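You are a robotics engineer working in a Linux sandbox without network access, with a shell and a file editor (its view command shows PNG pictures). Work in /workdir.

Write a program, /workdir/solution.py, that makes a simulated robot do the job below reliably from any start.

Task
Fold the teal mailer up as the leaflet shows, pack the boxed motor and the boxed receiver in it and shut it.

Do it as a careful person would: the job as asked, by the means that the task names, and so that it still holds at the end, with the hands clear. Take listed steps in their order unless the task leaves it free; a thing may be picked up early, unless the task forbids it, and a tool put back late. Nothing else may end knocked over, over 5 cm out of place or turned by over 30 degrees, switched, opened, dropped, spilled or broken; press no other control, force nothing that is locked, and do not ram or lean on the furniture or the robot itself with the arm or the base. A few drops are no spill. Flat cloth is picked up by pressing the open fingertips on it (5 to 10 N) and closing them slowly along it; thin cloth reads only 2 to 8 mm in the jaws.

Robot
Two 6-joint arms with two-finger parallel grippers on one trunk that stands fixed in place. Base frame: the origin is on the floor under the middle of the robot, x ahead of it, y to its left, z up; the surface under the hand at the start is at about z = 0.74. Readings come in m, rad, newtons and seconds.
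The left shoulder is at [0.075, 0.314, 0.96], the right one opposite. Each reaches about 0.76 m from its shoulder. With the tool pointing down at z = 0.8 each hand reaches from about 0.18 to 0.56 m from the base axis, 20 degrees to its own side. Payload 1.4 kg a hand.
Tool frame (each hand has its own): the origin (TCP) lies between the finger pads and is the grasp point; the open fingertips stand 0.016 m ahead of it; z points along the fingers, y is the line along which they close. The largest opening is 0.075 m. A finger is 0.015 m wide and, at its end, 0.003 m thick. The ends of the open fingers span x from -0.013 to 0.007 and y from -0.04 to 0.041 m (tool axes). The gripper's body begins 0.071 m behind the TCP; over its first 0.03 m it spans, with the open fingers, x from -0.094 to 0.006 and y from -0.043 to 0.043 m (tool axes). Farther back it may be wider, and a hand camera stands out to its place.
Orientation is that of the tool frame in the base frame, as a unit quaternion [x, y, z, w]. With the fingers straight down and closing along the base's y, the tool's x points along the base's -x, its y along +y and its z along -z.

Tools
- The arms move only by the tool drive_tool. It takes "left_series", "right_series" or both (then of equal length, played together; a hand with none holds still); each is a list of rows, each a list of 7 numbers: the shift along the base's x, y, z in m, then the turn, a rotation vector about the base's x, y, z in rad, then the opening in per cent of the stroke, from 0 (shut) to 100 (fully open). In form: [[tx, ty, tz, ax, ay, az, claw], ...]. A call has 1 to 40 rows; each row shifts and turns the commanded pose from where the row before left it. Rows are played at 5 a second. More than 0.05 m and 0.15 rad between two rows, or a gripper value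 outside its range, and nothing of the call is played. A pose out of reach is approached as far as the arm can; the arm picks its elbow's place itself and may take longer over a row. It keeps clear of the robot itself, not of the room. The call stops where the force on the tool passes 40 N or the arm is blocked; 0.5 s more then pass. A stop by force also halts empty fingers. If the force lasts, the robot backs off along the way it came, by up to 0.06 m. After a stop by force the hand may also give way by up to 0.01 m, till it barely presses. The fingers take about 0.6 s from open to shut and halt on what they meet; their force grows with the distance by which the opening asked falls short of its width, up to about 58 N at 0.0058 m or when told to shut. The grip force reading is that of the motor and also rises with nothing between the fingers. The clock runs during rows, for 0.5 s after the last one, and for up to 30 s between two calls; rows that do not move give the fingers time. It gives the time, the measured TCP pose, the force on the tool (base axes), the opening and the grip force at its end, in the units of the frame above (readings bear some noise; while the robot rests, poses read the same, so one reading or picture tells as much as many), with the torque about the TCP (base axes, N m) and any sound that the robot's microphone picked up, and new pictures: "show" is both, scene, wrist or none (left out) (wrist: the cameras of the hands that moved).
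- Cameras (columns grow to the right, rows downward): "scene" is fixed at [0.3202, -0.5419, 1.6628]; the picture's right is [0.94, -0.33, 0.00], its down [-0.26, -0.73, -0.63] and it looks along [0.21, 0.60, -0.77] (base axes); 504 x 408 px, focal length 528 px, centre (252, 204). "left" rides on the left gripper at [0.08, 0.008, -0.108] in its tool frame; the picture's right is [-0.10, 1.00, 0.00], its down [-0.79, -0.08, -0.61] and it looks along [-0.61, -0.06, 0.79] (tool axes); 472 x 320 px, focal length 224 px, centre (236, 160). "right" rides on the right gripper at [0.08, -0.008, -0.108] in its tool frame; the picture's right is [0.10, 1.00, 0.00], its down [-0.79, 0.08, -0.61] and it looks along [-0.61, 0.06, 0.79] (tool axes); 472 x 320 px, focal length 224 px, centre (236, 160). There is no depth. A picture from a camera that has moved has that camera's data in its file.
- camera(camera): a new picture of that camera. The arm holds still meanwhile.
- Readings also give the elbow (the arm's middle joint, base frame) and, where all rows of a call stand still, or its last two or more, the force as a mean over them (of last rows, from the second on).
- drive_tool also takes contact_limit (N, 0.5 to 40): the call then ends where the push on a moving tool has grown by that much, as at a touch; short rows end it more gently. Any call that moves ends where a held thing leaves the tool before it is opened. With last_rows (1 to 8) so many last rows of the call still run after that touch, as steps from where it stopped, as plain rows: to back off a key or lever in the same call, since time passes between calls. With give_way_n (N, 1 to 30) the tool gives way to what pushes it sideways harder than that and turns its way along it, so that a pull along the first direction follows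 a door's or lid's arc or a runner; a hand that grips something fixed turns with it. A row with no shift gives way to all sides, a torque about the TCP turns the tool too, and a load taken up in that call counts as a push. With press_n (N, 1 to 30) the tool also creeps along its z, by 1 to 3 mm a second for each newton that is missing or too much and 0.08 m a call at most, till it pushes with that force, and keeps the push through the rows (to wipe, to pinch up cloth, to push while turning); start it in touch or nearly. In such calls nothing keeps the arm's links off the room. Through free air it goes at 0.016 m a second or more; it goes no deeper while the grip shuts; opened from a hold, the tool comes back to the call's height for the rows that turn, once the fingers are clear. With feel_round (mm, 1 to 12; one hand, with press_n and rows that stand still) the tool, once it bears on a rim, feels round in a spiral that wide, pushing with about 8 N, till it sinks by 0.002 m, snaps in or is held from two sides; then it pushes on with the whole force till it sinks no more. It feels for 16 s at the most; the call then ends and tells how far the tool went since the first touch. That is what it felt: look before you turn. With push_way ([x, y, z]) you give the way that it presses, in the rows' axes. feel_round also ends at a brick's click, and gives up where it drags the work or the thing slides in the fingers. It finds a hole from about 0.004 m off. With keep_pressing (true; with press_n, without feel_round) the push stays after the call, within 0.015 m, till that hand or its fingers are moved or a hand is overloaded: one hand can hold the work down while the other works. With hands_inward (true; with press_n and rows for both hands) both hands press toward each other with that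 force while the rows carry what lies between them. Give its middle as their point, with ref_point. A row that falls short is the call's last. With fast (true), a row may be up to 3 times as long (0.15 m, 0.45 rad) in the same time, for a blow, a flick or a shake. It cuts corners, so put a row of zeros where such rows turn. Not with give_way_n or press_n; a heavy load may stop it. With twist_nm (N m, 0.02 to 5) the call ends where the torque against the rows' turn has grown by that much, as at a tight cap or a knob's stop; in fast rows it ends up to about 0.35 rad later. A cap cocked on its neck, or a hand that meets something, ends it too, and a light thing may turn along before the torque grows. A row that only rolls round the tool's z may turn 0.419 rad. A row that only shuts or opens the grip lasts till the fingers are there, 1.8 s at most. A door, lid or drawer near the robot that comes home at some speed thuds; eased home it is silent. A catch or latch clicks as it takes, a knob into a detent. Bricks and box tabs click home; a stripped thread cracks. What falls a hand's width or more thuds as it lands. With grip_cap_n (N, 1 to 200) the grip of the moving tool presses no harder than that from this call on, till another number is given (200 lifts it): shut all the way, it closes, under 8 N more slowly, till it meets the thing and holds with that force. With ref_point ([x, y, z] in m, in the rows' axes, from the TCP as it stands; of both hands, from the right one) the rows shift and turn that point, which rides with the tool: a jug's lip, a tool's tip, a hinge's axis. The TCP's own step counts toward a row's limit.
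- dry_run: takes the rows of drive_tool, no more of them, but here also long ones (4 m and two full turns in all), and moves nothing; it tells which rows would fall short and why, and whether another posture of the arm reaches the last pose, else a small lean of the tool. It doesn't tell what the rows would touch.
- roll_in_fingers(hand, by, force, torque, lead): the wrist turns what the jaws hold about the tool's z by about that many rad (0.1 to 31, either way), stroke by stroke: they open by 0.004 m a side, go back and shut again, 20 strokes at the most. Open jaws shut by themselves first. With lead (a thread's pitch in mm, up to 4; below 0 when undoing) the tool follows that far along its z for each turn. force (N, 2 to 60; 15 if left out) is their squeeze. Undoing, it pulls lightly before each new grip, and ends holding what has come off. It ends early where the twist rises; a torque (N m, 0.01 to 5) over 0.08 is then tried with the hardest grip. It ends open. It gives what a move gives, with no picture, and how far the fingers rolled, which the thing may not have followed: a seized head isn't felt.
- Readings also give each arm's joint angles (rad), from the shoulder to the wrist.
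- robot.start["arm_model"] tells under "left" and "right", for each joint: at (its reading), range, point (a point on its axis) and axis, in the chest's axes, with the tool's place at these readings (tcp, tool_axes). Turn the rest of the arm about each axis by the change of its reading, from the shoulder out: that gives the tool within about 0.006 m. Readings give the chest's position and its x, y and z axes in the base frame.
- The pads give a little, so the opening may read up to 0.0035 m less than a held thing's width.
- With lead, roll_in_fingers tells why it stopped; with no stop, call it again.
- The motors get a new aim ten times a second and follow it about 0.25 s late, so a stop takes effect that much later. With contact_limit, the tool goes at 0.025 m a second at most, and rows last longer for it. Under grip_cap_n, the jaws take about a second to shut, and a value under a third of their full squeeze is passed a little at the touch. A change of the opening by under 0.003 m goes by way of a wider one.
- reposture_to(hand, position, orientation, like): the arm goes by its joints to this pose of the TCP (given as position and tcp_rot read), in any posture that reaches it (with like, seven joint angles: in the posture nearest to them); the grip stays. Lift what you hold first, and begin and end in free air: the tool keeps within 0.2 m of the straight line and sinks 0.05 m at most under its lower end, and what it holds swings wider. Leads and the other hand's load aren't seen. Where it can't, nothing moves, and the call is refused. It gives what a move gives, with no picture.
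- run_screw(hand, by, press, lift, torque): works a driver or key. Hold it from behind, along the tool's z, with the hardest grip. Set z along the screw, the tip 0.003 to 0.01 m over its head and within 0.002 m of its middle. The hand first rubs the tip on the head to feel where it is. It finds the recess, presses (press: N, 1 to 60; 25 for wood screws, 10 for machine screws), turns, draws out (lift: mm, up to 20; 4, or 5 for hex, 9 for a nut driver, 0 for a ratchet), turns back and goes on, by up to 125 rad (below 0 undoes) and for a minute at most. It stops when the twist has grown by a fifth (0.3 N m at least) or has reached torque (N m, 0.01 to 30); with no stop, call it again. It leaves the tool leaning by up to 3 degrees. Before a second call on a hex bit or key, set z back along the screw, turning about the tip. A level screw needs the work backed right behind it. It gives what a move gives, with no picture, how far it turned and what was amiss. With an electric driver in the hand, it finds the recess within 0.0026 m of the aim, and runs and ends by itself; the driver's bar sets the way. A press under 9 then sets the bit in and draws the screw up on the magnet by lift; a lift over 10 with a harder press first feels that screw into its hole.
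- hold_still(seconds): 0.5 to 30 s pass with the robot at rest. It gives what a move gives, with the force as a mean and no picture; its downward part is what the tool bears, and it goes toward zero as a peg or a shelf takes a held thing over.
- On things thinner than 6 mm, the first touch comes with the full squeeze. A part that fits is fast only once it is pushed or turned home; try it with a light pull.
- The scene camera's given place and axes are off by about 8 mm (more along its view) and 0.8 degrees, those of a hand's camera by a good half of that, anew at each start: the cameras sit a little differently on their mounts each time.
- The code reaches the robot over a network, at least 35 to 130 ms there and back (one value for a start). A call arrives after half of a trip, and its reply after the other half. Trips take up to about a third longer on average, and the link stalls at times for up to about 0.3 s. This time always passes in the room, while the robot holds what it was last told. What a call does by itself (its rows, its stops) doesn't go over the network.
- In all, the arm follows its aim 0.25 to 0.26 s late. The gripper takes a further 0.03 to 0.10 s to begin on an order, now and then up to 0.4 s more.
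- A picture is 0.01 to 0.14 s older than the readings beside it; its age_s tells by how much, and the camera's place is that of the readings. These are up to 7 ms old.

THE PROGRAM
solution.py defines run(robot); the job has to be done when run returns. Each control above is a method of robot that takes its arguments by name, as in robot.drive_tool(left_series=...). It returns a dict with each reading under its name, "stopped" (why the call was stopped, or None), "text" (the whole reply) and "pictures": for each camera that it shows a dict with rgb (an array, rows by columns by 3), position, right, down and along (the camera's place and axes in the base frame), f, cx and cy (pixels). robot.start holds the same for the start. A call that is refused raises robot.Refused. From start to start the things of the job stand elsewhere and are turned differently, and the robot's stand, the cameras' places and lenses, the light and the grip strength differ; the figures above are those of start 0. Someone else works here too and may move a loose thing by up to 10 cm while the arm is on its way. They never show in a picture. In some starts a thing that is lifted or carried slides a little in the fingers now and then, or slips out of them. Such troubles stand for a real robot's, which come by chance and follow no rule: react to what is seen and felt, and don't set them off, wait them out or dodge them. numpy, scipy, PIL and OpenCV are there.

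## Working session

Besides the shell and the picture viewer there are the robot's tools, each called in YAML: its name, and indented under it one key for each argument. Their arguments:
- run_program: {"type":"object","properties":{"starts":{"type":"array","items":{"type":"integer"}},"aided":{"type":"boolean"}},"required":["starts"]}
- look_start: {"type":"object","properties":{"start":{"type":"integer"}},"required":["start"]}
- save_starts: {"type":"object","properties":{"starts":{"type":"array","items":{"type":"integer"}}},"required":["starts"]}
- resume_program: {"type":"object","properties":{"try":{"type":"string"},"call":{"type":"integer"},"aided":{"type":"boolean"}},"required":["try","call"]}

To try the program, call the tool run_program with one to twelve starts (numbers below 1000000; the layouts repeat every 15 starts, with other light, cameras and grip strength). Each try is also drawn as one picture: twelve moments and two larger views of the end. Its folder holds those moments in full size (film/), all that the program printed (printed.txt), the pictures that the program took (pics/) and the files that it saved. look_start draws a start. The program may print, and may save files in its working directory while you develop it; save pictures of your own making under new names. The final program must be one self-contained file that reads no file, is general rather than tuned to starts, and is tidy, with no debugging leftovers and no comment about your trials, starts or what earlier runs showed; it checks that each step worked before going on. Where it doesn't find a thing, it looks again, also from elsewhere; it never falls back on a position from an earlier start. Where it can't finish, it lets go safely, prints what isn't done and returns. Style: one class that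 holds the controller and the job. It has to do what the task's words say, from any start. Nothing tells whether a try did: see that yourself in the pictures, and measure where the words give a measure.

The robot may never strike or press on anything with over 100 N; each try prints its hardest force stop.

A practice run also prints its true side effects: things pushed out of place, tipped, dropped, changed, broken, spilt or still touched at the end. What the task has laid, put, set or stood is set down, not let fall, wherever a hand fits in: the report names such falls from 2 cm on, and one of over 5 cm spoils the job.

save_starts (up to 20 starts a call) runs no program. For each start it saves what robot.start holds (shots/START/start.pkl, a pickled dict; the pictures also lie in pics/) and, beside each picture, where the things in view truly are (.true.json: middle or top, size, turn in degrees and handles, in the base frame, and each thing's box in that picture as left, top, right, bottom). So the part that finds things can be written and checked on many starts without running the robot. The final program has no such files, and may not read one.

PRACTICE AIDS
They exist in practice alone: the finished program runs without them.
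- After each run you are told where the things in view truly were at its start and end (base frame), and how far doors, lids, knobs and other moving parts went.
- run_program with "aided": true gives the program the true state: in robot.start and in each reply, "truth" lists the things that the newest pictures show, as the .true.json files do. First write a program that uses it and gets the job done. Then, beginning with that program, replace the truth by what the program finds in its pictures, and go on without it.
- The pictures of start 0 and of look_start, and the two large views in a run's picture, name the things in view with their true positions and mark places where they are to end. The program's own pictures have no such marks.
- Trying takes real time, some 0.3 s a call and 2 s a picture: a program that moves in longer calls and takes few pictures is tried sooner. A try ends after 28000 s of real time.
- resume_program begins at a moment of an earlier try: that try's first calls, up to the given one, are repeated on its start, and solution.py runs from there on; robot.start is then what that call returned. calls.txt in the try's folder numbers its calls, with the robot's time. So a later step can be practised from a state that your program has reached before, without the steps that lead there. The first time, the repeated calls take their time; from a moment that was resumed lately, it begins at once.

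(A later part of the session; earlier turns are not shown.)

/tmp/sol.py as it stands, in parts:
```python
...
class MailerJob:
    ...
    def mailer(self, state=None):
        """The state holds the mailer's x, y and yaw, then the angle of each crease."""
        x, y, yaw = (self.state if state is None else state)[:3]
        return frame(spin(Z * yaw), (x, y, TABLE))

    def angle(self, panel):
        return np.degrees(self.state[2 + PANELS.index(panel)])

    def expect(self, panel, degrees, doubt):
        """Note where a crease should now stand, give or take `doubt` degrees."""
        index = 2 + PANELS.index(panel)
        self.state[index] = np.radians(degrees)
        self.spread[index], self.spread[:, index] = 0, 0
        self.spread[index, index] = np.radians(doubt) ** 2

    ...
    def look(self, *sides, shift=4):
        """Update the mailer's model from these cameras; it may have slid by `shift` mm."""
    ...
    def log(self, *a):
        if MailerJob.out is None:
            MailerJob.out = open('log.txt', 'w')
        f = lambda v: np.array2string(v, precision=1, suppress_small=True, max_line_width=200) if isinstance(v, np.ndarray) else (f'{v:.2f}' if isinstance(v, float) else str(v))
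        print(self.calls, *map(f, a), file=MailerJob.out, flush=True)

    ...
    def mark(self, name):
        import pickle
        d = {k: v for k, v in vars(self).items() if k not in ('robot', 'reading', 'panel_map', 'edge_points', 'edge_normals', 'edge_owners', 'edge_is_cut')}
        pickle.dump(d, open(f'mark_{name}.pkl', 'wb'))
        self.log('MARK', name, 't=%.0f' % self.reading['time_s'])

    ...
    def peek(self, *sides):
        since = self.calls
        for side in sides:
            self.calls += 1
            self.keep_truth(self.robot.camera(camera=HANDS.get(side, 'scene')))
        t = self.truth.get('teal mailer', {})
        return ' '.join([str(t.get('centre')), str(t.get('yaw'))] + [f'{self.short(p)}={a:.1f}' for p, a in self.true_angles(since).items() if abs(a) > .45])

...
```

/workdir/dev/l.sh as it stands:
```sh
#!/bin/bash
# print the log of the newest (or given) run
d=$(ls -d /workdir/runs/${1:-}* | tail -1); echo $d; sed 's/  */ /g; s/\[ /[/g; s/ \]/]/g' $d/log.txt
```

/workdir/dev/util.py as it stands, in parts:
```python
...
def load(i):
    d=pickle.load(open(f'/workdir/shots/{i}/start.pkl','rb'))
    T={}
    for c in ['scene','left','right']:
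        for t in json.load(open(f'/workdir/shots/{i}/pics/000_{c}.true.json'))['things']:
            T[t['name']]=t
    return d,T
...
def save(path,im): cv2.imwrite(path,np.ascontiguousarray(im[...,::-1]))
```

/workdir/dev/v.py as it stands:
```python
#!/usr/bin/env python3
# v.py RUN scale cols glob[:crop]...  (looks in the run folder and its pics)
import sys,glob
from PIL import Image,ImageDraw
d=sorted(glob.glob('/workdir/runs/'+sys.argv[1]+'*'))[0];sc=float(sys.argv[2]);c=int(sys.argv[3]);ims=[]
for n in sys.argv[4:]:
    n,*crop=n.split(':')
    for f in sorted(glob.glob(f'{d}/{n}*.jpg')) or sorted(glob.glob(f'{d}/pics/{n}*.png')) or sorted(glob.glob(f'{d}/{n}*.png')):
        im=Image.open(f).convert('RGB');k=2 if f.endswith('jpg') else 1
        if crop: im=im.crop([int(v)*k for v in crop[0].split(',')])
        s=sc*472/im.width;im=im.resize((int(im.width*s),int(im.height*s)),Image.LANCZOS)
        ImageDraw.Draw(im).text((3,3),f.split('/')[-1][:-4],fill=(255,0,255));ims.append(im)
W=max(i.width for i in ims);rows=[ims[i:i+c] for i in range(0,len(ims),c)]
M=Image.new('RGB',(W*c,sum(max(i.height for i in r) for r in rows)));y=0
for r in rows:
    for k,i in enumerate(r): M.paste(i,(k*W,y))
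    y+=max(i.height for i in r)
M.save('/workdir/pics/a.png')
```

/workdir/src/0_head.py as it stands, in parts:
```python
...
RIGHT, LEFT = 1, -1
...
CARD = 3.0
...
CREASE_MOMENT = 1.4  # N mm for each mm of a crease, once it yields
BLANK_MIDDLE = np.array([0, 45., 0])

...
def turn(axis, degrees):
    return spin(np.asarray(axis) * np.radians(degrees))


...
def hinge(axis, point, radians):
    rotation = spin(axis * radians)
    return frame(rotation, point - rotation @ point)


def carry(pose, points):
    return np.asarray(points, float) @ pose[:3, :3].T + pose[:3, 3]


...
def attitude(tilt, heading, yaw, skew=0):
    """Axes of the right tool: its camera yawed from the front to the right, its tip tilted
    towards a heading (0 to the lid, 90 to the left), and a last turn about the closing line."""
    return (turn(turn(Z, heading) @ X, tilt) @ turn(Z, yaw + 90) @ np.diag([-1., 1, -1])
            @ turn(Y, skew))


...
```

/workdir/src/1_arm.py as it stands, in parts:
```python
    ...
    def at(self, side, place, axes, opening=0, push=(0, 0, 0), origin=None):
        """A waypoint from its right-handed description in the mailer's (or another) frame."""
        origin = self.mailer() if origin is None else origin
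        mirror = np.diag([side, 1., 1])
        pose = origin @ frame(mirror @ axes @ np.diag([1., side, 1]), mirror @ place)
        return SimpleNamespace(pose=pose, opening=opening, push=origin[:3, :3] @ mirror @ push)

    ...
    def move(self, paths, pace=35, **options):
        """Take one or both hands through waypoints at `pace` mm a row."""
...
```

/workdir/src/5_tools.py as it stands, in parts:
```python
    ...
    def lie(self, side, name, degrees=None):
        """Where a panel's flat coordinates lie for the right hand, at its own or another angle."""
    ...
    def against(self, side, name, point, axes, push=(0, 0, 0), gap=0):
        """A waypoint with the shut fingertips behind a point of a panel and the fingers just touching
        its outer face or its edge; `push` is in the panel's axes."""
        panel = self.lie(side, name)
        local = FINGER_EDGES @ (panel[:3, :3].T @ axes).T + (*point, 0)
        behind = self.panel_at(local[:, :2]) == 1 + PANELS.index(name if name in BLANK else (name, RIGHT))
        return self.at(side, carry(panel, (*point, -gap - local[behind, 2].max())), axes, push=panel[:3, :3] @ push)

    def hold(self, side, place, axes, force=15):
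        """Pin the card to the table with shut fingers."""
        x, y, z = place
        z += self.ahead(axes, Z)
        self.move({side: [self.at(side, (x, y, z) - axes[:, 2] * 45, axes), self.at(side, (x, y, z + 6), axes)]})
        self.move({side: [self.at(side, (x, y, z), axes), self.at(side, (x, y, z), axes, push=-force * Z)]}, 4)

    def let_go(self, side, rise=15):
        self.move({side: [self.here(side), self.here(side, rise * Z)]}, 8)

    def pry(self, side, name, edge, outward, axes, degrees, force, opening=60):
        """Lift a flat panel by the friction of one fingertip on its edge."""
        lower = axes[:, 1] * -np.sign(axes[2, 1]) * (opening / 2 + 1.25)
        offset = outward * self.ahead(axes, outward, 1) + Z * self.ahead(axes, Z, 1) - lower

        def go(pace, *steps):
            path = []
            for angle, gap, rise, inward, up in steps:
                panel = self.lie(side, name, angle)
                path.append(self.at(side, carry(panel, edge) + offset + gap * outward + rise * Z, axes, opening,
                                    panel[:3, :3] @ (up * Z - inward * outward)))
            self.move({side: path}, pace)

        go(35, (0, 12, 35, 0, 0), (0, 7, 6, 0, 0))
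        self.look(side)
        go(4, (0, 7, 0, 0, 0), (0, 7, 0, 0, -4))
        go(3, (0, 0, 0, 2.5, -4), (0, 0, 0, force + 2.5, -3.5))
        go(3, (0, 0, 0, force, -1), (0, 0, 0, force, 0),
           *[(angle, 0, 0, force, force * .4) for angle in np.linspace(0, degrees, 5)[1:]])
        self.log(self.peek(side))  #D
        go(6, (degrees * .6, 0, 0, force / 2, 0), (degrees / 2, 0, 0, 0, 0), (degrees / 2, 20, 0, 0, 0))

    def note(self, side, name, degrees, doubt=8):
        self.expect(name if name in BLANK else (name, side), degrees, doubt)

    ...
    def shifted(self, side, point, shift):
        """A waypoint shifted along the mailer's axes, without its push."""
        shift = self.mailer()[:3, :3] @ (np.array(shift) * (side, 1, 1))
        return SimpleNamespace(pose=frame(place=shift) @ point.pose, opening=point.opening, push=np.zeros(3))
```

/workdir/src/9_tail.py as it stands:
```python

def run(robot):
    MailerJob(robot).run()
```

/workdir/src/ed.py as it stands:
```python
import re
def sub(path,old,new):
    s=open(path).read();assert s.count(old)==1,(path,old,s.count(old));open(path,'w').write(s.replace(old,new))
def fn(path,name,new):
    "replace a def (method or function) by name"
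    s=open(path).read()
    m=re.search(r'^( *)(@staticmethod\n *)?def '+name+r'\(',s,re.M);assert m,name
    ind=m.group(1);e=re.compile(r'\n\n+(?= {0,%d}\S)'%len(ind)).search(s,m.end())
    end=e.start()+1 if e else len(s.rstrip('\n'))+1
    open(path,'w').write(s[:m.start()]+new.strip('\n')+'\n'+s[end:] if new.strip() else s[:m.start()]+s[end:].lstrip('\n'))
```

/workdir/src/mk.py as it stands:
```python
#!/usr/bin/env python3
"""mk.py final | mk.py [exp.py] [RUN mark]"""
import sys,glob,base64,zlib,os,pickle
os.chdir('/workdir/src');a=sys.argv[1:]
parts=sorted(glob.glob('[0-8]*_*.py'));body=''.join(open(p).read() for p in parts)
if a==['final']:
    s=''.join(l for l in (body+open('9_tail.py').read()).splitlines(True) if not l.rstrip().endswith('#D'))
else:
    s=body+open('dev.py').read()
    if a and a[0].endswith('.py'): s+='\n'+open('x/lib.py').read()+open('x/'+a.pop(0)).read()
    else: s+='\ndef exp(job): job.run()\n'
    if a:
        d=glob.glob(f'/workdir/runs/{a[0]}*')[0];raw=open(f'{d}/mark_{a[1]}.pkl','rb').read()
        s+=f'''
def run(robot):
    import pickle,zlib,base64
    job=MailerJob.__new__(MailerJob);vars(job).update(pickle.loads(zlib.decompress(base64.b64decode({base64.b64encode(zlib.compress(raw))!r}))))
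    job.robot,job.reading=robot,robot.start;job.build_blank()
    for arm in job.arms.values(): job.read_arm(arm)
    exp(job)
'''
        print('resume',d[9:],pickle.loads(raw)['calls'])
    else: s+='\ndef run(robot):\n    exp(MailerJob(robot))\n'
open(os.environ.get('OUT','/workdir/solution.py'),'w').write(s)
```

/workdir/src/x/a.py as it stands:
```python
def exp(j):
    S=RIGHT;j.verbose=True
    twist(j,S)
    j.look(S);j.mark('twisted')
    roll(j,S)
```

```bash
cd /workdir/src; python3 - <<'E'
from ed import *
fn('5_tools.py','pry','''
    def grip_tab(self, side):
        """Take a flat side strip by the two side edges of its tab."""
        def point(x, z, opening, push=(0, 0, 0)):
            return self.at(side, (TAB_GRIP + x, 0, z), attitude(0, 0, 90), opening, push)

        self.move({side: [point(12, 50, 48), point(7, 9, 48)]})
        self.look(side)
        self.move({side: [point(6, 0, 48), point(6, 0, 48, (0, 0, -3))]}, 4)
        self.move({side: [point(-2, 0, 48, (-3, 0, -3)), point(-2, 0, 48, (-1, 0, -1.5)),
                          point(-2, 0, 0, (-1, 0, -1.5))]}, 3)
        self.log('tab', self.arms[side].width, self.peek(side))  #D
''')
fn('5_tools.py','scoop','')
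fn('5_tools.py','pinch','''
    def pinch(self, side, name, degrees, point, axes, opening=0, back=0, **options):
        """A waypoint with the fingers about a panel that stands at this angle; `axes` are given for the flat panel."""
        panel = self.lie(side, name, degrees)
        return self.at(side, carry(panel, (*point, CARD / 2) - back * axes[:, 2]), panel[:3, :3] @ axes, opening, **options)
''')
sub('0_head.py',"BLANK_MIDDLE =","TAB_GRIP = 209.7  # x of fingertips that stand against a flat strip's end\nBLANK_MIDDLE =")
open('6_walls.py','w').write('''    # ---- Front and back walls, and their ears ----

    def tipped(self, y, degrees):
        """The mailer's frame when it is tipped about a line on the table; above 0 its lid rises."""
        return self.mailer() @ hinge(X, Y * y, np.radians(degrees))

    def raise_back_wall(self):
        def poker(degrees, force, gap=0):
            angles = [np.interp(degrees, (15, 60, 90, 120), column)
                      for column in zip((55, 70, 0), (55, 85, 0), (52, 95, 0), (50, 100, 15))]
            self.expect('back', degrees, 8)
            self.expect('lid', force * 7, 4)
            return self.against(RIGHT, 'tuck', (np.interp(degrees, (50, 100), (54, 40)), 198), attitude(*angles),
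                                force * np.array([0, -.3, 1]), gap)

        def tab(degrees, opening=0):
            return self.at(LEFT, (TAB_GRIP, 0, 1), attitude(0, 0, 90), opening, origin=self.tipped(-100, degrees))

        self.grip_tab(LEFT)
        under = poker(13, 0)
        self.move({LEFT: [tab(0), tab(12)]}, 8)
        self.log('lifted', self.peek(LEFT, 0))  #D
        self.move({RIGHT: [self.shifted(RIGHT, under, (80, -40, 60)), self.shifted(RIGHT, under, (35, -3, 8))]})
        self.move({RIGHT: [under]}, 10)
        self.move({LEFT: [tab(6), tab(6, 45), self.shifted(LEFT, tab(6, 45), (15, 0, 60))]}, 10)
        self.log('resting', self.peek(RIGHT))  #D
        self.hold(LEFT, (-30, 15, 3), attitude(48, 0, 90), 18)
        self.log('held', self.peek(RIGHT))  #D
        self.move({RIGHT: [poker(degrees, 1.5) for degrees in range(20, 116, 10)]}, 10)
        self.log('poked', self.peek(RIGHT))  #D
        self.move({RIGHT: [poker(*step) for step in [(100, 1.2), (85, .8), (70, .4), (60, 0)]]}, 15)
        self.move({RIGHT: [self.shifted(RIGHT, poker(60, 0), (45, 0, 35)),
                           self.at(RIGHT, (150, 50, 200), attitude(40, 80, 10)),
                           self.at(RIGHT, (190, -20, 130), attitude(35, 70, 20))]})
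        self.expect('back', 50, 10)
        self.expect('lid', 8, 5)
        self.let_go(LEFT, 40)
        self.move({LEFT: [self.at(LEFT, (60, 0, 110), attitude(25, 60, 10))]})
        self.look(RIGHT, LEFT)

    def raise_front_wall(self, most=112):
        rest, axes = self.angle('back'), attitude(90, 0, 90, -15)

        def presser(degrees, gap=0):
            place = carry(self.lie(LEFT, 'back', degrees), (35, 90, CARD + 3 + gap))
            return self.at(LEFT, place, attitude(20, 60, 0))

        def grip(tip, slope, opening=0, back=0, down=0):
            return self.pinch(RIGHT, 'front', slope - tip, (35, -80), axes, opening, back,
                              origin=self.tipped(44.5, -tip), push=turn(X, tip) @ Z * -down)

        self.move({LEFT: [presser(rest, 40), presser(rest, 8)]})
        self.move({LEFT: [presser(degrees) for degrees in np.linspace(rest, 3, 6)]}, 6)
        tip = rest - 3
        self.move({RIGHT: [grip(tip, tip, 50, 70)]})
        self.log('tipped', self.peek(RIGHT, 0))  #D
        self.move({RIGHT: [grip(tip, tip, 50), grip(tip, tip, 25), grip(tip, tip)]}, 8)
        self.move({LEFT: [presser(25, 10), presser(rest, 40), self.at(LEFT, (120, 20, 120), attitude(25, 80, 20))]}, 20)
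        self.log('pinched', self.arms[RIGHT].width, self.peek(LEFT))  #D
        self.move({RIGHT: [grip(tip * (1 - share), tip + (62 - tip) * min(1, 2 * share), down=3) for share in (.25, .5, .75, 1)]}, 8)
        self.log('down', self.peek(LEFT))  #D
        self.move({RIGHT: [grip(0, slope, down=6) for slope in np.linspace(70, most, 5)]}, 8)
        self.log('most', self.peek(LEFT))  #D
        self.move({RIGHT: [grip(0, 90, down=3), grip(0, 70, down=1), grip(0, 58), grip(0, 58, 30), grip(0, 58, 30, 60)]}, 12)
        self.expect('front', most / 2, 8)
        self.look(RIGHT, LEFT, shift=8)

''')
open('x/a.py','w').write('''
def exp(j):
    j.raise_back_wall();j.mark('back')
    j.raise_front_wall();j.mark('walls')
''')
E
./mk.py a.py 051_start3 cal2; ../dev/sim.py
```

```text
resume runs/051_start3 56
66 ['run:1107', 'exp:1099', 'raise_back_wall:881'] GAP 12@34/35
75 ['run:1107', 'exp:1100', 'raise_front_wall:910'] GAP 3@4/13 AIMGAP 2@4/13
ok t=71
```

```bash
cd /workdir/src; sed -i 's/return self.at(LEFT, place, attitude(20, 60, 0))/return self.at(LEFT, place, attitude(22, 55, 75))/; s/self.at(LEFT, (60, 0, 110), attitude(25, 60, 10))/self.at(LEFT, (60, 10, 110), attitude(25, 55, 60))/; s/(35, 90, CARD + 3 + gap)/(50, 90, CARD + 3 + gap)/' 6_walls.py; sed -i 's/self.at(LEFT, (120, 20, 120), attitude(25, 80, 20))/self.at(LEFT, (140, 40, 130), attitude(25, 70, 45))/' 6_walls.py; ./mk.py a.py 051_start3 cal2; ../dev/sim.py; sed -n '910p' ../solution.py
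```

```text
resume runs/051_start3 56
66 ['run:1107', 'exp:1099', 'raise_back_wall:881'] GAP 12@34/35
ok t=70
        self.move({LEFT: [presser(25, 10), presser(rest, 40), self.at(LEFT, (140, 40, 130), attitude(25, 70, 45))]}, 20)
```

resume_program:
  try: "runs/051_start3"
  call: 56
  aided: true

```text
start 3: the program crashed; ended at 114 s after 25 calls; force stops 0; side effects: none; picture: runs/062_start3/film.png
truly, at the start (base frame, m): teal mailer middle [0.452, -0.034, 0.741], turned -96.0 degrees; boxed motor middle [0.39, 0.242, 0.75], turned 45.0 degrees; teal mailer inside top [0.456, -0.034, 0.743], turned -96.0 degrees; boxed receiver middle [0.404, -0.3, 0.748], turned 23.0 degrees; teal mailer right front ear middle [0.371, -0.125, 0.741], turned to -0.0 degrees (shut 90.0, open 0.0); teal mailer right inner wall middle [0.434, -0.208, 0.741], turned to -0.0 degrees (shut 90.0, open 0.0); teal mailer right wall top middle [0.437, -0.177, 0.741], turned to -0.0 degrees (shut 90.0, open 0.0); teal mailer right outer wall middle [0.441, -0.145, 0.741], turned to -0.0 degrees (shut 90.0, open 0.0); teal mailer left front ear middle [0.39, 0.072, 0.741], turned to -0.0 degrees (shut 90.0, open 0.0); teal mailer front wall middle [0.379, -0.026, 0.741], turned to 0.0 degrees (shut 90.0, open 0.0); teal mailer right back ear middle [0.513, -0.139, 0.741], turned to 0.0 degrees (shut 90.0, open 0.0); teal mailer left outer wall middle [0.462, 0.078, 0.741], turned to -0.0 degrees (shut 90.0, open 0.0); teal mailer left wall top middle [0.466, 0.11, 0.741], turned to -0.0 degrees (shut 90.0, open 0.0); teal mailer left inner wall middle [0.469, 0.14, 0.741], turned to -0.0 degrees (shut 90.0, open 0.0); teal mailer back wall middle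 [0.524, -0.041, 0.741], turned to -0.0 degrees (shut 90.0, open 0.0); teal mailer right lid wing middle [0.586, -0.14, 0.741], turned to 0.0 degrees (shut 90.0, open 0.0)
truly, at the end (base frame, m): teal mailer middle [0.414, -0.001, 0.742], turned -91.0 degrees; boxed motor middle [0.389, 0.238, 0.75], turned 54.0 degrees; teal mailer inside top [0.418, -0.001, 0.743], turned -91.0 degrees; boxed receiver middle [0.404, -0.3, 0.748], turned 23.0 degrees; teal mailer left back ear middle [0.487, 0.098, 0.742], turned to 0.1 degrees (shut 90.0, open 0.0); teal mailer back wall middle [0.488, -0.001, 0.741], turned to 0.0 degrees (shut 90.0, open 0.0); teal mailer left lid wing middle [0.559, 0.09, 0.742], turned to 0.2 degrees (shut 90.0, open 0.0); teal mailer lid middle [0.559, -0.002, 0.742], turned to 0.0 degrees (shut 90.0, open 0.0); teal mailer left outer wall middle [0.416, 0.111, 0.742], turned to 0.1 degrees (shut 90.0, open 0.0); teal mailer left wall top middle [0.416, 0.143, 0.742], turned to -0.0 degrees (shut 90.0, open 0.0); teal mailer tuck flap middle [0.627, -0.003, 0.742], turned to -0.0 degrees (shut 90.0, open 0.0); teal mailer left inner wall middle [0.416, 0.174, 0.742], turned to -0.0 degrees (shut 90.0, open 0.0); teal mailer right inner wall middle [0.412, -0.175, 0.742], turned to -0.0 degrees (shut 90.0, open 0.0); teal mailer right wall top middle [0.413, -0.144, 0.742], turned to -0.0 degrees (shut 90.0, open 0.0); teal mailer right back ear middle [0.485, -0.1, 0.742], turned to 0.1 degrees (shut 90.0, open 0.0); teal mailer left front ear middle [0.344, 0.099, 0.742], turned to 0.0 degrees (shut 90.0, open 0.0)
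truly, parts that move: teal mailer right front ear turns from 90 (shut) to 0 (open) degrees: -0 at the start, -0 to -0 on the way, 0 at the end; teal mailer right inner wall turns from 90 (shut) to 0 (open) degrees: -0 at the start, -0 to -0 on the way, -0 at the end; teal mailer right wall top turns from 90 (shut) to 0 (open) degrees: -0 at the start, -0 to -0 on the way, -0 at the end; teal mailer right outer wall turns from 90 (shut) to 0 (open) degrees: -0 at the start, -0 to -0 on the way, 0 at the end; teal mailer left front ear turns from 90 (shut) to 0 (open) degrees: -0 at the start, -0 to -0 on the way, 0 at the end; teal mailer front wall turns from 90 (shut) to 0 (open) degrees: 0 at the start, 0 to 0.1 on the way, 0.1 at the end; teal mailer right back ear turns from 90 (shut) to 0 (open) degrees: 0 at the start, 0 to 0.1 on the way, 0.1 at the end; teal mailer left outer wall turns from 90 (shut) to 0 (open) degrees: -0 at the start, -0 to 0.1 on the way, 0.1 at the end
Traceback (most recent call last):
  File "solution.py", line 1107, in run
    exp(job)
    ~~~^^^^^
  File "solution.py", line 1100, in exp
    j.raise_front_wall();j.mark('walls')
    ~~~~~~~~~~~~~~~~~~^^
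  File "solution.py", line 907, in raise_front_wall
    self.move({RIGHT: [grip(tip, tip, 50, 70)]})
    ~~~~~~~~~^^^^^^^^^^^^^^^^^^^^^^^^^^^^^^^^^^^
  File "solution.py", line 290, in move
    plans = {side: self.plan(self.arms[side], path, pace) for side, path in paths.items()}
                   ~~~~~~~~~^^^^^^^^^^^^^^^^^^^^^^^^^^^^^
  File "solution.py", line 273, in plan
    joints = self.joints_for(arm, pose, after.wanted)
  File "solution.py", line 237, in joints_for
    raise Failed(f'the {arm.name} hand cannot reach its place')
<run_path>.Failed: the right hand cannot reach its place
```

```bash
cd /workdir; dev/l.sh
```

```text
/workdir/runs/062_start3
58 LOOK [-1] 0.99/76 [398.9 -0.5] -90.8 d [-2. 0.8] 
61 tab 0.00 [0.414, -0.001, 0.742] -91.0
64 lifted [0.414, -0.001, 0.742] -91.0
68 resting [0.414, -0.001, 0.742] -91.0
71 held [0.414, -0.001, 0.741] -91.0
73 poked [0.414, -0.001, 0.741] -91.0
79 LOOK [1, -1] 0.98/506 [402.3 -1.] -90.5 d [3.4 -0.6] 
79 MARK back t=109
81 UNREACH right [74.6 -128. 13.2] [1.4 1.2 2.6 -1.7 2.7 -0.9] 0.00
```

```bash
cd /workdir; ls runs/062*/pics | head; dev/v.py 062 1.5 2 'v058_l' '*_left:120,100,360,260' ; python3 - <<'E'
from PIL import Image
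im=Image.open('/workdir/pics/a.png');print(im.size);im.crop((0,0,im.width,min(im.height,960))).save('/workdir/pics/a.png')
E
```

```text
068_scene.json
068_scene.png
070_left.json
070_left.png
074_left.json
074_left.png
076_left.json
076_left.png
077_scene.json
077_scene.png
(1416, 1424)
```

View /workdir/pics/a.png

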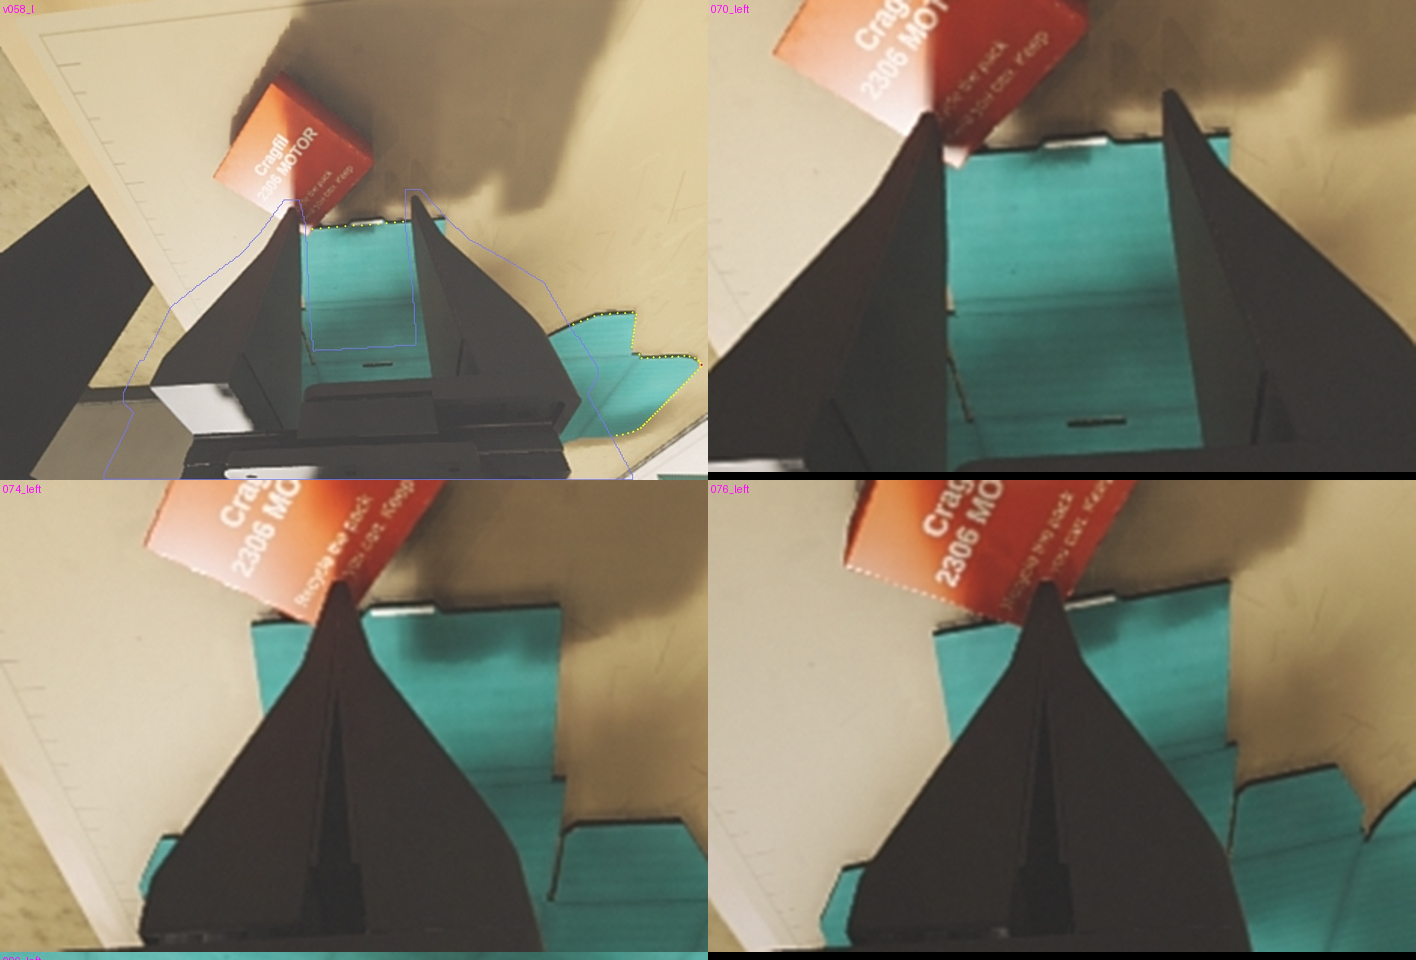

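```bash
cd /workdir; python3 -c "
import json,glob
for s in range(15):
    d=json.load(open(sorted(glob.glob(f'shots/{s}/pics/*scene*.true.json'))[0]))
    T={t['name']:t for t in (d if isinstance(d,list) else d.get('things',d))}
    print(s,[(n[6:11],[round(v*1e3) for v in T[n]['centre'][:2]],T[n]['yaw']) for n in ('teal mailer','boxed motor','boxed receiver') if n in T])
"; cd src; sed -i 's/^def exp(j):/def exp(j):\n    j.verbose=True/' x/a.py; ./mk.py a.py 051_start11 cal2
```

```text
0 [('ailer', [445, 81], -65.0), ('motor', [509, 268], 137.0), ('recei', [626, -143], 17.0)]
1 [('ailer', [394, -4], -110.0), ('motor', [531, 111], 156.0), ('recei', [397, -266], -132.0)]
2 [('ailer', [474, 51], -51.0), ('motor', [395, 311], 159.0), ('recei', [536, -211], 97.0)]
3 [('ailer', [452, -34], -96.0), ('motor', [390, 242], 45.0), ('recei', [404, -300], 23.0)]
4 [('ailer', [492, -94], -33.0), ('motor', [445, 208], -13.0), ('recei', [500, -455], -90.0)]
5 [('ailer', [387, 44], -79.0), ('motor', [518, 308], -123.0), ('recei', [304, -157], 91.0)]
6 [('ailer', [404, -28], -74.0), ('motor', [315, 216], -140.0), ('recei', [361, -377], -51.0)]
7 [('ailer', [313, 66], -102.0), ('motor', [530, 301], -30.0), ('recei', [543, -215], -90.0)]
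8 [('ailer', [392, 39], 8.0), ('motor', [281, 302], -62.0), ('recei', [402, -234], -151.0)]
9 [('ailer', [472, -129], -139.0), ('motor', [514, 189], 75.0), ('recei', [397, -391], 28.0)]
10 [('ailer', [391, 68], -76.0), ('motor', [548, 307], 119.0), ('recei', [587, -97], 71.0)]
11 [('ailer', [485, -50], -88.0), ('motor', [521, 229], -107.0), ('recei', [601, -247], -136.0)]
12 [('ailer', [383, -101], -4.0), ('motor', [324, 246], -78.0), ('recei', [451, -274], 162.0)]
13 [('ailer', [468, -16], 103.0), ('motor', [307, 187], -104.0), ('recei', [389, -210], -70.0)]
14 [('ailer', [452, -50], -70.0), ('motor', [419, 248], 100.0), ('recei', [444, -355], 108.0)]
resume runs/051_start11 56
```

resume_program:
  try: "runs/051_start11"
  call: 56
  aided: true

```text
start 11: the program crashed; ended at 120 s after 25 calls; force stops 0; side effects: none; picture: runs/063_start11/film.png
truly, at the start (base frame, m): teal mailer middle [0.485, -0.05, 0.741], turned -88.0 degrees; boxed motor middle [0.521, 0.229, 0.75], turned -107.0 degrees; teal mailer inside top [0.489, -0.05, 0.743], turned -88.0 degrees; boxed receiver middle [0.601, -0.247, 0.748], turned -136.0 degrees; stubby aerial middle [0.418, 0.51, 0.761], turned -90.0 degrees; pink drone battery middle [0.42, 0.42, 0.753], turned -93.0 degrees; red thumb nut middle [0.416, -0.503, 0.747], turned -90.0 degrees; red thumb nut middle [0.416, -0.555, 0.747], turned -90.0 degrees; purple thumb nut middle [0.418, 0.563, 0.748], turned -90.0 degrees; guard post middle [0.49, -0.515, 0.784], turned -90.0 degrees; guard post middle [0.49, -0.56, 0.784], turned -90.0 degrees; brass spacer block middle [0.416, -0.635, 0.746], turned -87.0 degrees; guard post middle [0.49, -0.605, 0.784], turned -90.0 degrees; yellow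 push-on propeller middle [0.548, 0.408, 0.748], turned -39.0 degrees; red push-on propeller middle [0.548, 0.533, 0.748], turned -70.0 degrees; top plate middle [0.418, 0.725, 0.746], turned -88.0 degrees
truly, at the end (base frame, m): teal mailer middle [0.412, -0.045, 0.742], turned -87.0 degrees; boxed motor middle [0.521, 0.229, 0.75], turned -107.0 degrees; teal mailer inside top [0.416, -0.045, 0.743], turned -87.0 degrees; boxed receiver middle [0.601, -0.247, 0.748], turned -136.0 degrees; teal mailer left back ear middle [0.478, 0.057, 0.742], turned to 0.1 degrees (shut 90.0, open 0.0); teal mailer back wall middle [0.485, -0.042, 0.741], turned to 0.0 degrees (shut 90.0, open 0.0); teal mailer left lid wing middle [0.551, 0.054, 0.742], turned to 0.1 degrees (shut 90.0, open 0.0); teal mailer lid middle [0.556, -0.038, 0.742], turned to 0.0 degrees (shut 90.0, open 0.0); teal mailer left outer wall middle [0.406, 0.066, 0.742], turned to 0.1 degrees (shut 90.0, open 0.0); teal mailer left wall top middle [0.405, 0.098, 0.742], turned to -0.1 degrees (shut 90.0, open 0.0); teal mailer tuck flap middle [0.624, -0.035, 0.742], turned to 0.0 degrees (shut 90.0, open 0.0); teal mailer left inner wall middle [0.403, 0.129, 0.742], turned to -0.1 degrees (shut 90.0, open 0.0); teal mailer right inner wall middle [0.42, -0.22, 0.742], turned to 0.0 degrees (shut 90.0, open 0.0); teal mailer right wall top middle [0.419, -0.189, 0.742], turned to 0.1 degrees (shut 90.0, open 0.0); teal mailer right outer wall middle [0.417, -0.157, 0.742], turned to 0.0 degrees (shut 90.0, open 0.0); teal mailer right back ear middle [0.488, -0.141, 0.742], turned to 0.1 degrees (shut 90.0, open 0.0)
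truly, parts that move: teal mailer right front ear turns from 90 (shut) to 0 (open) degrees: -0 at the start, -0 to 0.3 on the way, 0.3 at the end; teal mailer front wall turns from 90 (shut) to 0 (open) degrees: 0 at the start, 0 to 0.2 on the way, 0.2 at the end; teal mailer left front ear turns from 90 (shut) to 0 (open) degrees: -0 at the start, -0 to -0 on the way, -0 at the end; teal mailer left inner wall turns from 90 (shut) to 0 (open) degrees: -0 at the start, -0.1 to -0 on the way, -0.1 at the end; teal mailer right wall top turns from 90 (shut) to 0 (open) degrees: -0 at the start, -0 to 0.1 on the way, 0.1 at the end; teal mailer right outer wall turns from 90 (shut) to 0 (open) degrees: -0 at the start, -0 to -0 on the way, 0 at the end; teal mailer right inner wall turns from 90 (shut) to 0 (open) degrees: -0 at the start, -0 to -0 on the way, 0 at the end; teal mailer left wall top turns from 90 (shut) to 0 (open) degrees: -0 at the start, -0.1 to -0 on the way, -0.1 at the end
Traceback (most recent call last):
  File "solution.py", line 1108, in run
    exp(job)
    ~~~^^^^^
  File "solution.py", line 1101, in exp
    j.raise_front_wall();j.mark('walls')
    ~~~~~~~~~~~~~~~~~~^^
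  File "solution.py", line 907, in raise_front_wall
    self.move({RIGHT: [grip(tip, tip, 50, 70)]})
    ~~~~~~~~~^^^^^^^^^^^^^^^^^^^^^^^^^^^^^^^^^^^
  File "solution.py", line 290, in move
    plans = {side: self.plan(self.arms[side], path, pace) for side, path in paths.items()}
                   ~~~~~~~~~^^^^^^^^^^^^^^^^^^^^^^^^^^^^^
  File "solution.py", line 273, in plan
    joints = self.joints_for(arm, pose, after.wanted)
  File "solution.py", line 237, in joints_for
    raise Failed(f'the {arm.name} hand cannot reach its place')
<run_path>.Failed: the right hand cannot reach its place
```

```bash
cd /workdir; dev/l.sh
```

```text
/workdir/runs/063_start11
57 l [219.5 -2.5 7.4] e [2.8 -2.5 -1.6] F [-0.4 -0.3 1.7] w48
58 LOOK [-1] 0.99/75 [402.5 -3.6] -87.3 d [-2.2 -0.5] 
59 l [215.7 0.1 0.] e [-0. 0.1 0.] F [0. 0.1 -3.5] w48
60 l [205.9 -0.4 0.2] e [-1.8 -0.4 0.2] F [-0.7 0.3 -2.8] w0
61 tab 0.00 [0.412, -0.045, 0.742] -87.0
62 l [210.8 -3.7 19.5] e [1.1 -1.4 -2.2] F [-0.2 -0.8 2.6] w0
64 lifted [0.412, -0.045, 0.742] -87.0
65 r [89.1 197.2 21.9] e [0.1 0.6 1.5] F [-0.5 0.8 -0.3] w0
66 r [54.1 200.2 14.4] e [0.1 0.6 1.9] F [-0.6 0.9 -0.2] w0
67 l [224.2 -1.2 70.2] e [-0.5 -0.5 -1.3] F [0.1 0. 0.5] w45
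68 resting [0.412, -0.045, 0.742] -87.0
69 l [-30.2 15.3 12.] e [-0.2 0.3 1.1] F [0. -0.1 0.1] w0
70 l [-32.7 12. -1.1] e [-2.7 -3. -5.9] F [0.3 0.2 -16.9] w0
71 held [0.412, -0.045, 0.741] -87.0
72 r [42.4 -23.2 134.9] e [2.4 -5.5 -7.] F [-0.3 0.1 -0.3] w0 GAP 16
73 poked [0.412, -0.045, 0.741] -87.0
74 r [51.8 139.7 125.7] e [0.6 1.3 1.2] F [-0.6 0.6 -0.3] w0
75 r [189.7 -21.1 128.9] e [-0.3 -1.1 -1.1] F [0.3 -0. 0.8] w0
76 l [-26.9 14.7 41.9] e [3.1 -0.3 -2.9] F [-0.1 -0.5 0.3] w0
77 l [60.2 9.7 107.8] e [0.2 -0.3 -2.2] F [0.2 -0. 0.6] w0
79 LOOK [1, -1] 0.99/512 [412.5 -29.4] -84.8 d [10. -25.8] 
79 MARK back t=116
80 l [48.6 90.6 17.] e [-1.4 0.6 3.2] F [-0.3 0.5 -1.2] w0
81 l [52. 88.9 6.9] e [2. -0.8 -1.5] F [-0.5 0.2 -0.2] w0
81 UNREACH right [87.2 -112. 34.6] [1.1 0.8 2.9 -1.6 2.4 -0.7] 0.00
```

```bash
cd /workdir; ls runs/063*/pics | grep png | head -5; python3 - <<'E'
from PIL import Image
import glob
f=sorted(glob.glob('/workdir/runs/063*/pics/*left.png'))
a=Image.open(f[0]).crop((180,110,310,180)).resize((1040,560),Image.BICUBIC)
b=Image.open(f[1]).crop((180,80,310,180)).resize((520,400),Image.BICUBIC)
M=Image.new('RGB',(1040,560));M.paste(a,(0,0));M.save('/workdir/pics/a.png')
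E
```

```text
068_scene.png
070_left.png
074_left.png
076_left.png
077_scene.png
```

View /workdir/pics/a.png

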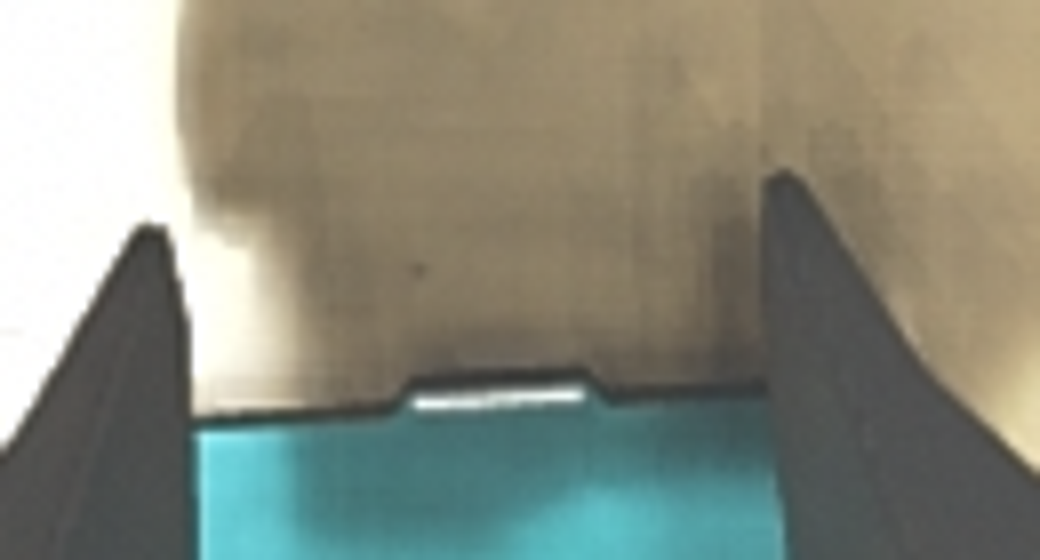

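```bash
cd /workdir/src; python3 - <<'E'
from ed import *
import re
s=open('/workdir/runs/061_start3/solution.py').read()
pry=s[s.index('    def pry('):s.index('    def note(')]
fn('5_tools.py','grip_tab',pry)
sub('0_head.py',"TAB_GRIP = 209.7  # x of fingertips that stand against a flat strip's end\n","")
fn('6_walls.py','raise_back_wall','''
    def start_back_wall(self):
        """Pry up an ear of the back wall, and lift the wall by it."""
        axes = attitude(48, 90, 0, 5)
        above = axes[:, 1] * np.sign(axes[2, 1]) * 13

        def scoop(x, z, push=0):
            return self.at(RIGHT, (x, 72, z) + above, axes, 24, -push * X)

        def grip(degrees, opening, back=0):
            self.expect('back', degrees, 5)
            place = carry(self.lie(RIGHT, 'back ear', 42), (97, 72, CARD / 2))
            tool = turn(X, degrees) @ axes
            return self.at(RIGHT, place - back * tool[:, 2], tool, opening)

        self.hold(LEFT, (10, 20, CARD), attitude(35, 70, 10), 16)
        self.pry(RIGHT, 'back ear', (119, 68, 0), X, attitude(8, 90, 0, -18), 48, 5)
        self.note(RIGHT, 'back ear', 11)
        self.move({RIGHT: [self.at(RIGHT, (160, 72, 45), axes, 24)]})
        self.look(RIGHT)
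        self.let_go(LEFT, 30)
        self.hold(LEFT, (-30, 15, CARD), attitude(48, 0, 90), 18)
        self.move({RIGHT: [scoop(140, 22), scoop(126, 4)]})
        self.move({RIGHT: [scoop(102, 3, 1.5)]}, 4)
        self.move({RIGHT: [grip(0, 10), grip(0, 0)]}, 3)
        self.move({RIGHT: [grip(degrees, 0) for degrees in (10, 20, 30, 40)]}, 5)
        self.move({RIGHT: [grip(20, 0), grip(20, 20), grip(20, 20, 45)]}, 6)
        self.note(RIGHT, 'back ear', 21)
        self.expect('back', 15, 6)
        self.look(RIGHT)

    def raise_back_wall(self):
        def poker(degrees, force, gap=0):
            angles = [np.interp(degrees, (15, 60, 90, 120), column)
                      for column in zip((55, 70, 0), (55, 85, 0), (52, 95, 0), (50, 100, 15))]
            self.expect('back', degrees, 8)
            self.expect('lid', force * 7, 4)
            return self.against(RIGHT, 'tuck', (np.interp(degrees, (50, 100), (54, 40)), 198), attitude(*angles),
                                force * np.array([0, -.3, 1]), gap)

        under = poker(self.angle('back'), 0, 5)
        self.move({RIGHT: [self.shifted(RIGHT, under, (80, -40, 60)), self.shifted(RIGHT, under, (30, -3, 12))]})
        self.move({RIGHT: [under]}, 6)
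        self.move({RIGHT: [poker(degrees, 1.5) for degrees in range(20, 116, 10)]}, 10)
        self.log('poked', self.peek(RIGHT))  #D
        self.move({RIGHT: [poker(*step) for step in [(100, 1.2), (85, .8), (70, .4), (60, 0)]]}, 15)
        self.move({RIGHT: [self.shifted(RIGHT, poker(60, 0), (45, 0, 35)),
                           self.at(RIGHT, (150, 50, 200), attitude(40, 80, 10)),
                           self.at(RIGHT, (190, -20, 130), attitude(35, 70, 20))]})
        self.expect('back', 50, 10)
        self.expect('lid', 8, 5)
        self.let_go(LEFT, 40)
        self.move({LEFT: [self.at(LEFT, (60, 10, 110), attitude(25, 55, 60))]})
        self.look(RIGHT, LEFT)
''')
open('x/a.py','w').write('''
def exp(j):
    j.verbose=True
    j.start_back_wall();j.raise_back_wall();j.mark('back')
    j.raise_front_wall();j.mark('walls')
''')
E
./mk.py a.py 051_start11 cal2; ../dev/sim.py
```

```text
resume runs/051_start11 56
75 ['run:1137', 'exp:1129', 'raise_back_wall:910'] GAP 11@34/35
ok t=94
```

resume_program:
  try: "runs/051_start11"
  call: 56
  aided: true

```text
start 11: the program ran to its end; ended at 168 s after 45 calls; force stops 0; side effects: none; picture: runs/064_start11/film.png
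truly, at the start (base frame, m): teal mailer middle [0.485, -0.05, 0.741], turned -88.0 degrees; boxed motor middle [0.521, 0.229, 0.75], turned -107.0 degrees; teal mailer inside top [0.489, -0.05, 0.743], turned -88.0 degrees; boxed receiver middle [0.601, -0.247, 0.748], turned -136.0 degrees; stubby aerial middle [0.418, 0.51, 0.761], turned -90.0 degrees; pink drone battery middle [0.42, 0.42, 0.753], turned -93.0 degrees; red thumb nut middle [0.416, -0.503, 0.747], turned -90.0 degrees; red thumb nut middle [0.416, -0.555, 0.747], turned -90.0 degrees; purple thumb nut middle [0.418, 0.563, 0.748], turned -90.0 degrees; guard post middle [0.49, -0.515, 0.784], turned -90.0 degrees; guard post middle [0.49, -0.56, 0.784], turned -90.0 degrees; brass spacer block middle [0.416, -0.635, 0.746], turned -87.0 degrees; guard post middle [0.49, -0.605, 0.784], turned -90.0 degrees; yellow push-on propeller middle [0.548, 0.408, 0.748], turned -39.0 degrees; red push-on propeller middle [0.548, 0.533, 0.748], turned -70.0 degrees; top plate middle [0.418, 0.725, 0.746], turned -88.0 degrees
truly, at the end (base frame, m): teal mailer middle [0.408, -0.018, 0.741], turned -89.0 degrees; boxed motor middle [0.521, 0.229, 0.75], turned -107.0 degrees; teal mailer inside top [0.412, -0.018, 0.743], turned -89.0 degrees; boxed receiver middle [0.601, -0.247, 0.748], turned -136.0 degrees; teal mailer right front ear middle [0.35, -0.118, 0.764], turned to 0.0 degrees (shut 90.0, open 0.0); teal mailer front wall middle [0.348, -0.019, 0.765], turned to 55.2 degrees (shut 90.0, open 0.0); teal mailer left lid wing middle [0.516, 0.077, 0.816], turned to 0.1 degrees (shut 90.0, open 0.0); teal mailer left back ear middle [0.47, 0.083, 0.761], turned to 0.0 degrees (shut 90.0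, open 0.0); teal mailer left wall top middle [0.405, 0.126, 0.742], turned to -0.0 degrees (shut 90.0, open 0.0); teal mailer left inner wall middle [0.405, 0.157, 0.742], turned to -0.0 degrees (shut 90.0, open 0.0); teal mailer right outer wall middle [0.41, -0.13, 0.742], turned to 0.6 degrees (shut 90.0, open 0.0); teal mailer left outer wall middle [0.406, 0.094, 0.742], turned to 0.5 degrees (shut 90.0, open 0.0); teal mailer left front ear middle [0.346, 0.08, 0.764], turned to -0.0 degrees (shut 90.0, open 0.0); teal mailer right wall top middle [0.411, -0.161, 0.742], turned to 0.4 degrees (shut 90.0, open 0.0); teal mailer lid middle [0.519, -0.016, 0.816], turned to 7.7 degrees (shut 90.0, open 0.0); teal mailer right back ear middle [0.469, -0.114, 0.765], turned to 20.7 degrees (shut 90.0, open 0.0)
truly, parts that move: teal mailer left inner wall turns from 90 (shut) to 0 (open) degrees: -0 at the start, -0 to -0 on the way, -0 at the end; teal mailer right inner wall turns from 90 (shut) to 0 (open) degrees: -0 at the start, -0 to -0 on the way, -0 at the end; teal mailer left wall top turns from 90 (shut) to 0 (open) degrees: -0 at the start, -0 to -0 on the way, -0 at the end; teal mailer right wall top turns from 90 (shut) to 0 (open) degrees: -0 at the start, -0 to 0.4 on the way, 0.4 at the end; teal mailer right outer wall turns from 90 (shut) to 0 (open) degrees: 0 at the start, -0.1 to 0.6 on the way, 0.6 at the end; teal mailer left outer wall turns from 90 (shut) to 0 (open) degrees: 0 at the start, 0 to 0.5 on the way, 0.5 at the end; teal mailer right front ear turns from 90 (shut) to 0 (open) degrees: 0 at the start, 0 to 0 on the way, 0 at the end; teal mailer left front ear turns from 90 (shut) to 0 (open) degrees: 0 at the start, 0 to 0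 on the way, -0 at the end
```

```bash
cd /workdir; dev/l.sh
```

```text
/workdir/runs/064_start11
57 l [10.7 19.3 12.3] e [0.7 -0.7 0.3] F [-0.2 0.1 -0.4] w0
58 l [12.6 15.8 1.3] e [2.6 -4.2 -4.7] F [0.5 0. -13.9] w0
59 r [96.9 67.2 12.1] e [0.3 -0.8 -0.3] F [-0.1 -0. 0.3] w60
60 LOOK [1] 0.97/131 [405.2 -3.2] -86.7 d [0.5 -0.1] 
61 r [97.5 66.4 6.3] e [0.9 -1.6 -0.] F [-0.4 0.6 -4.9] w60
62 r [86.4 65.1 6.7] e [-3.2 -2.9 0.5] F [-7.2 0.4 -3.7] w60
63 r [54.4 57.6 31.7] e [-23.3 -10.5 -4.] F [-0.7 0.2 1.6] w60 GAP 17
64 [0.406, -0.018, 0.741] -89.0 Rbe=9.4
65 r [106. 67. 20.3] e [-0.8 -1.1 -2.] F [0.1 0.2 0.4] w60
66 r [160.1 70.9 45.9] e [0.1 -1.1 0.9] F [-0.2 0.9 -0.2] w24
67 LOOK [1] 0.98/150 [406.6 -3.2] -86.8 d [1.4 0.] Rbe=9(9)
68 l [10.5 17.3 33.] e [0.4 -0.9 -3.] F [0.4 -0.1 0.6] w0
69 l [-29.4 14.2 11.9] e [0.6 -0.8 1.1] F [-0. 0.2 -0.] w0
70 l [-32.1 10.8 -0.8] e [-2.1 -4.2 -5.7] F [0.4 0.4 -17.] w0
71 r [118.2 71.5 12.9] e [0.9 -0.5 -0.8] F [-0.1 -0.1 0.2] w24
72 r [92.6 70.9 12.2] e [-0.7 -1.1 -0.4] F [-1.5 0.3 -0.3] w24
73 r [91.4 70.6 13.8] e [-1.3 -1.4 0.9] F [0.1 0.1 -0.6] w2
74 r [91.6 55.8 28.2] e [-1. -2.5 0.4] F [-0.3 1.2 0.3] w2 GAP 18
75 r [126.6 57.8 48.1] e [0.7 -2.1 -3.] F [0. 0.3 0.7] w20
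76 LOOK [1] 0.99/159 [407.1 -3.7] -86.7 d [0.4 -0.5] back=15(15) Rbe=22(22)
77 r [85.4 193.4 23.9] e [1.4 -3.9 -0.7] F [-0.7 1.3 0.4] w0
78 r [54.8 199.5 13.1] e [0.8 -0.8 0.5] F [-0.5 0.6 -0.3] w0
79 r [40.8 -13.3 139.9] e [0.8 4.2 -2.] F [-0.1 -1.6 -0.7] w0 GAP 17
80 poked [0.407, -0.018, 0.741] -89.0 back=98.8 lid=25.3 tuck=0.5 Rbe=20.9
81 r [50.9 142.1 127.7] e [-0.3 3.5 3.4] F [-0.5 0.7 -0.2] w0
82 r [189.7 -28.3 123.4] e [-0.3 -8.3 -6.6] F [1.3 -0. 3.1] w0
83 l [-25.3 13.3 40.5] e [4.2 -1.3 -4.4] F [-0.6 0.2 0.3] w0
84 l [59.6 8.8 107.8] e [-0.4 -1.2 -2.2] F [0.4 -0.2 1.] w0
86 LOOK [1, -1] 0.96/426 [407.3 -4.1] -86.6 d [0.3 -0.4] back=49(49) lid=10(9) Rbe=22
86 MARK back t=139
87 l [49.8 63.6 44.6] e [-0.2 -1.5 0.7] F [0.1 -0. -0.] w0
88 l [49.5 90.1 8.3] e [-0.5 0.4 -0.1] F [0. 0. -0.] w0
89 r [54. -89.4 136.3] e [0.9 -0.8 -2.3] F [-0.1 0.8 -1.1] w50
91 tipped [0.422, -0.018, 0.774] -89.0 back=45.9 lid=7.7 tuck=0.5 Rbe=20.7
92 r [35. -41.7 89.9] e [0. -0.3 -0.3] F [-0. 0.5 -0.7] w3
93 l [139.2 38.6 128.6] e [-0.8 -1.4 -1.4] F [0.3 0. 0.5] w0
94 pinched 2.80 [0.421, -0.017, 0.773] -89.0 front=0.5 back=45.5 Rbe=20.7
95 r [33.2 -59.9 33.7] e [-1.8 1.3 0.9] F [0.2 -0.1 -4.] w3
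96 down [0.41, -0.017, 0.742] -89.0 front=59.2 back=45.4 Rbe=20.7 Ro=0.6 Lo=0.5
97 r [32.4 -28.4 35.3] e [-2.6 2.8 0.9] F [0.3 -0.3 -5.5] w3
98 most [0.409, -0.016, 0.741] -89.0 front=110.4 back=45.4 lid=7.7 Rbe=20.7 Ro=0.6
99 r [50.6 -94.4 79.4] e [0. -0.4 -1.4] F [0. 0.2 -0.6] w30
101 LOOK [1, -1] 0.92/325 [409. -2.9] -86.6 d [1.7 1.1] front=55(55) back=47 lid=8(8) Rbe=21(21)
101 MARK walls t=168
```

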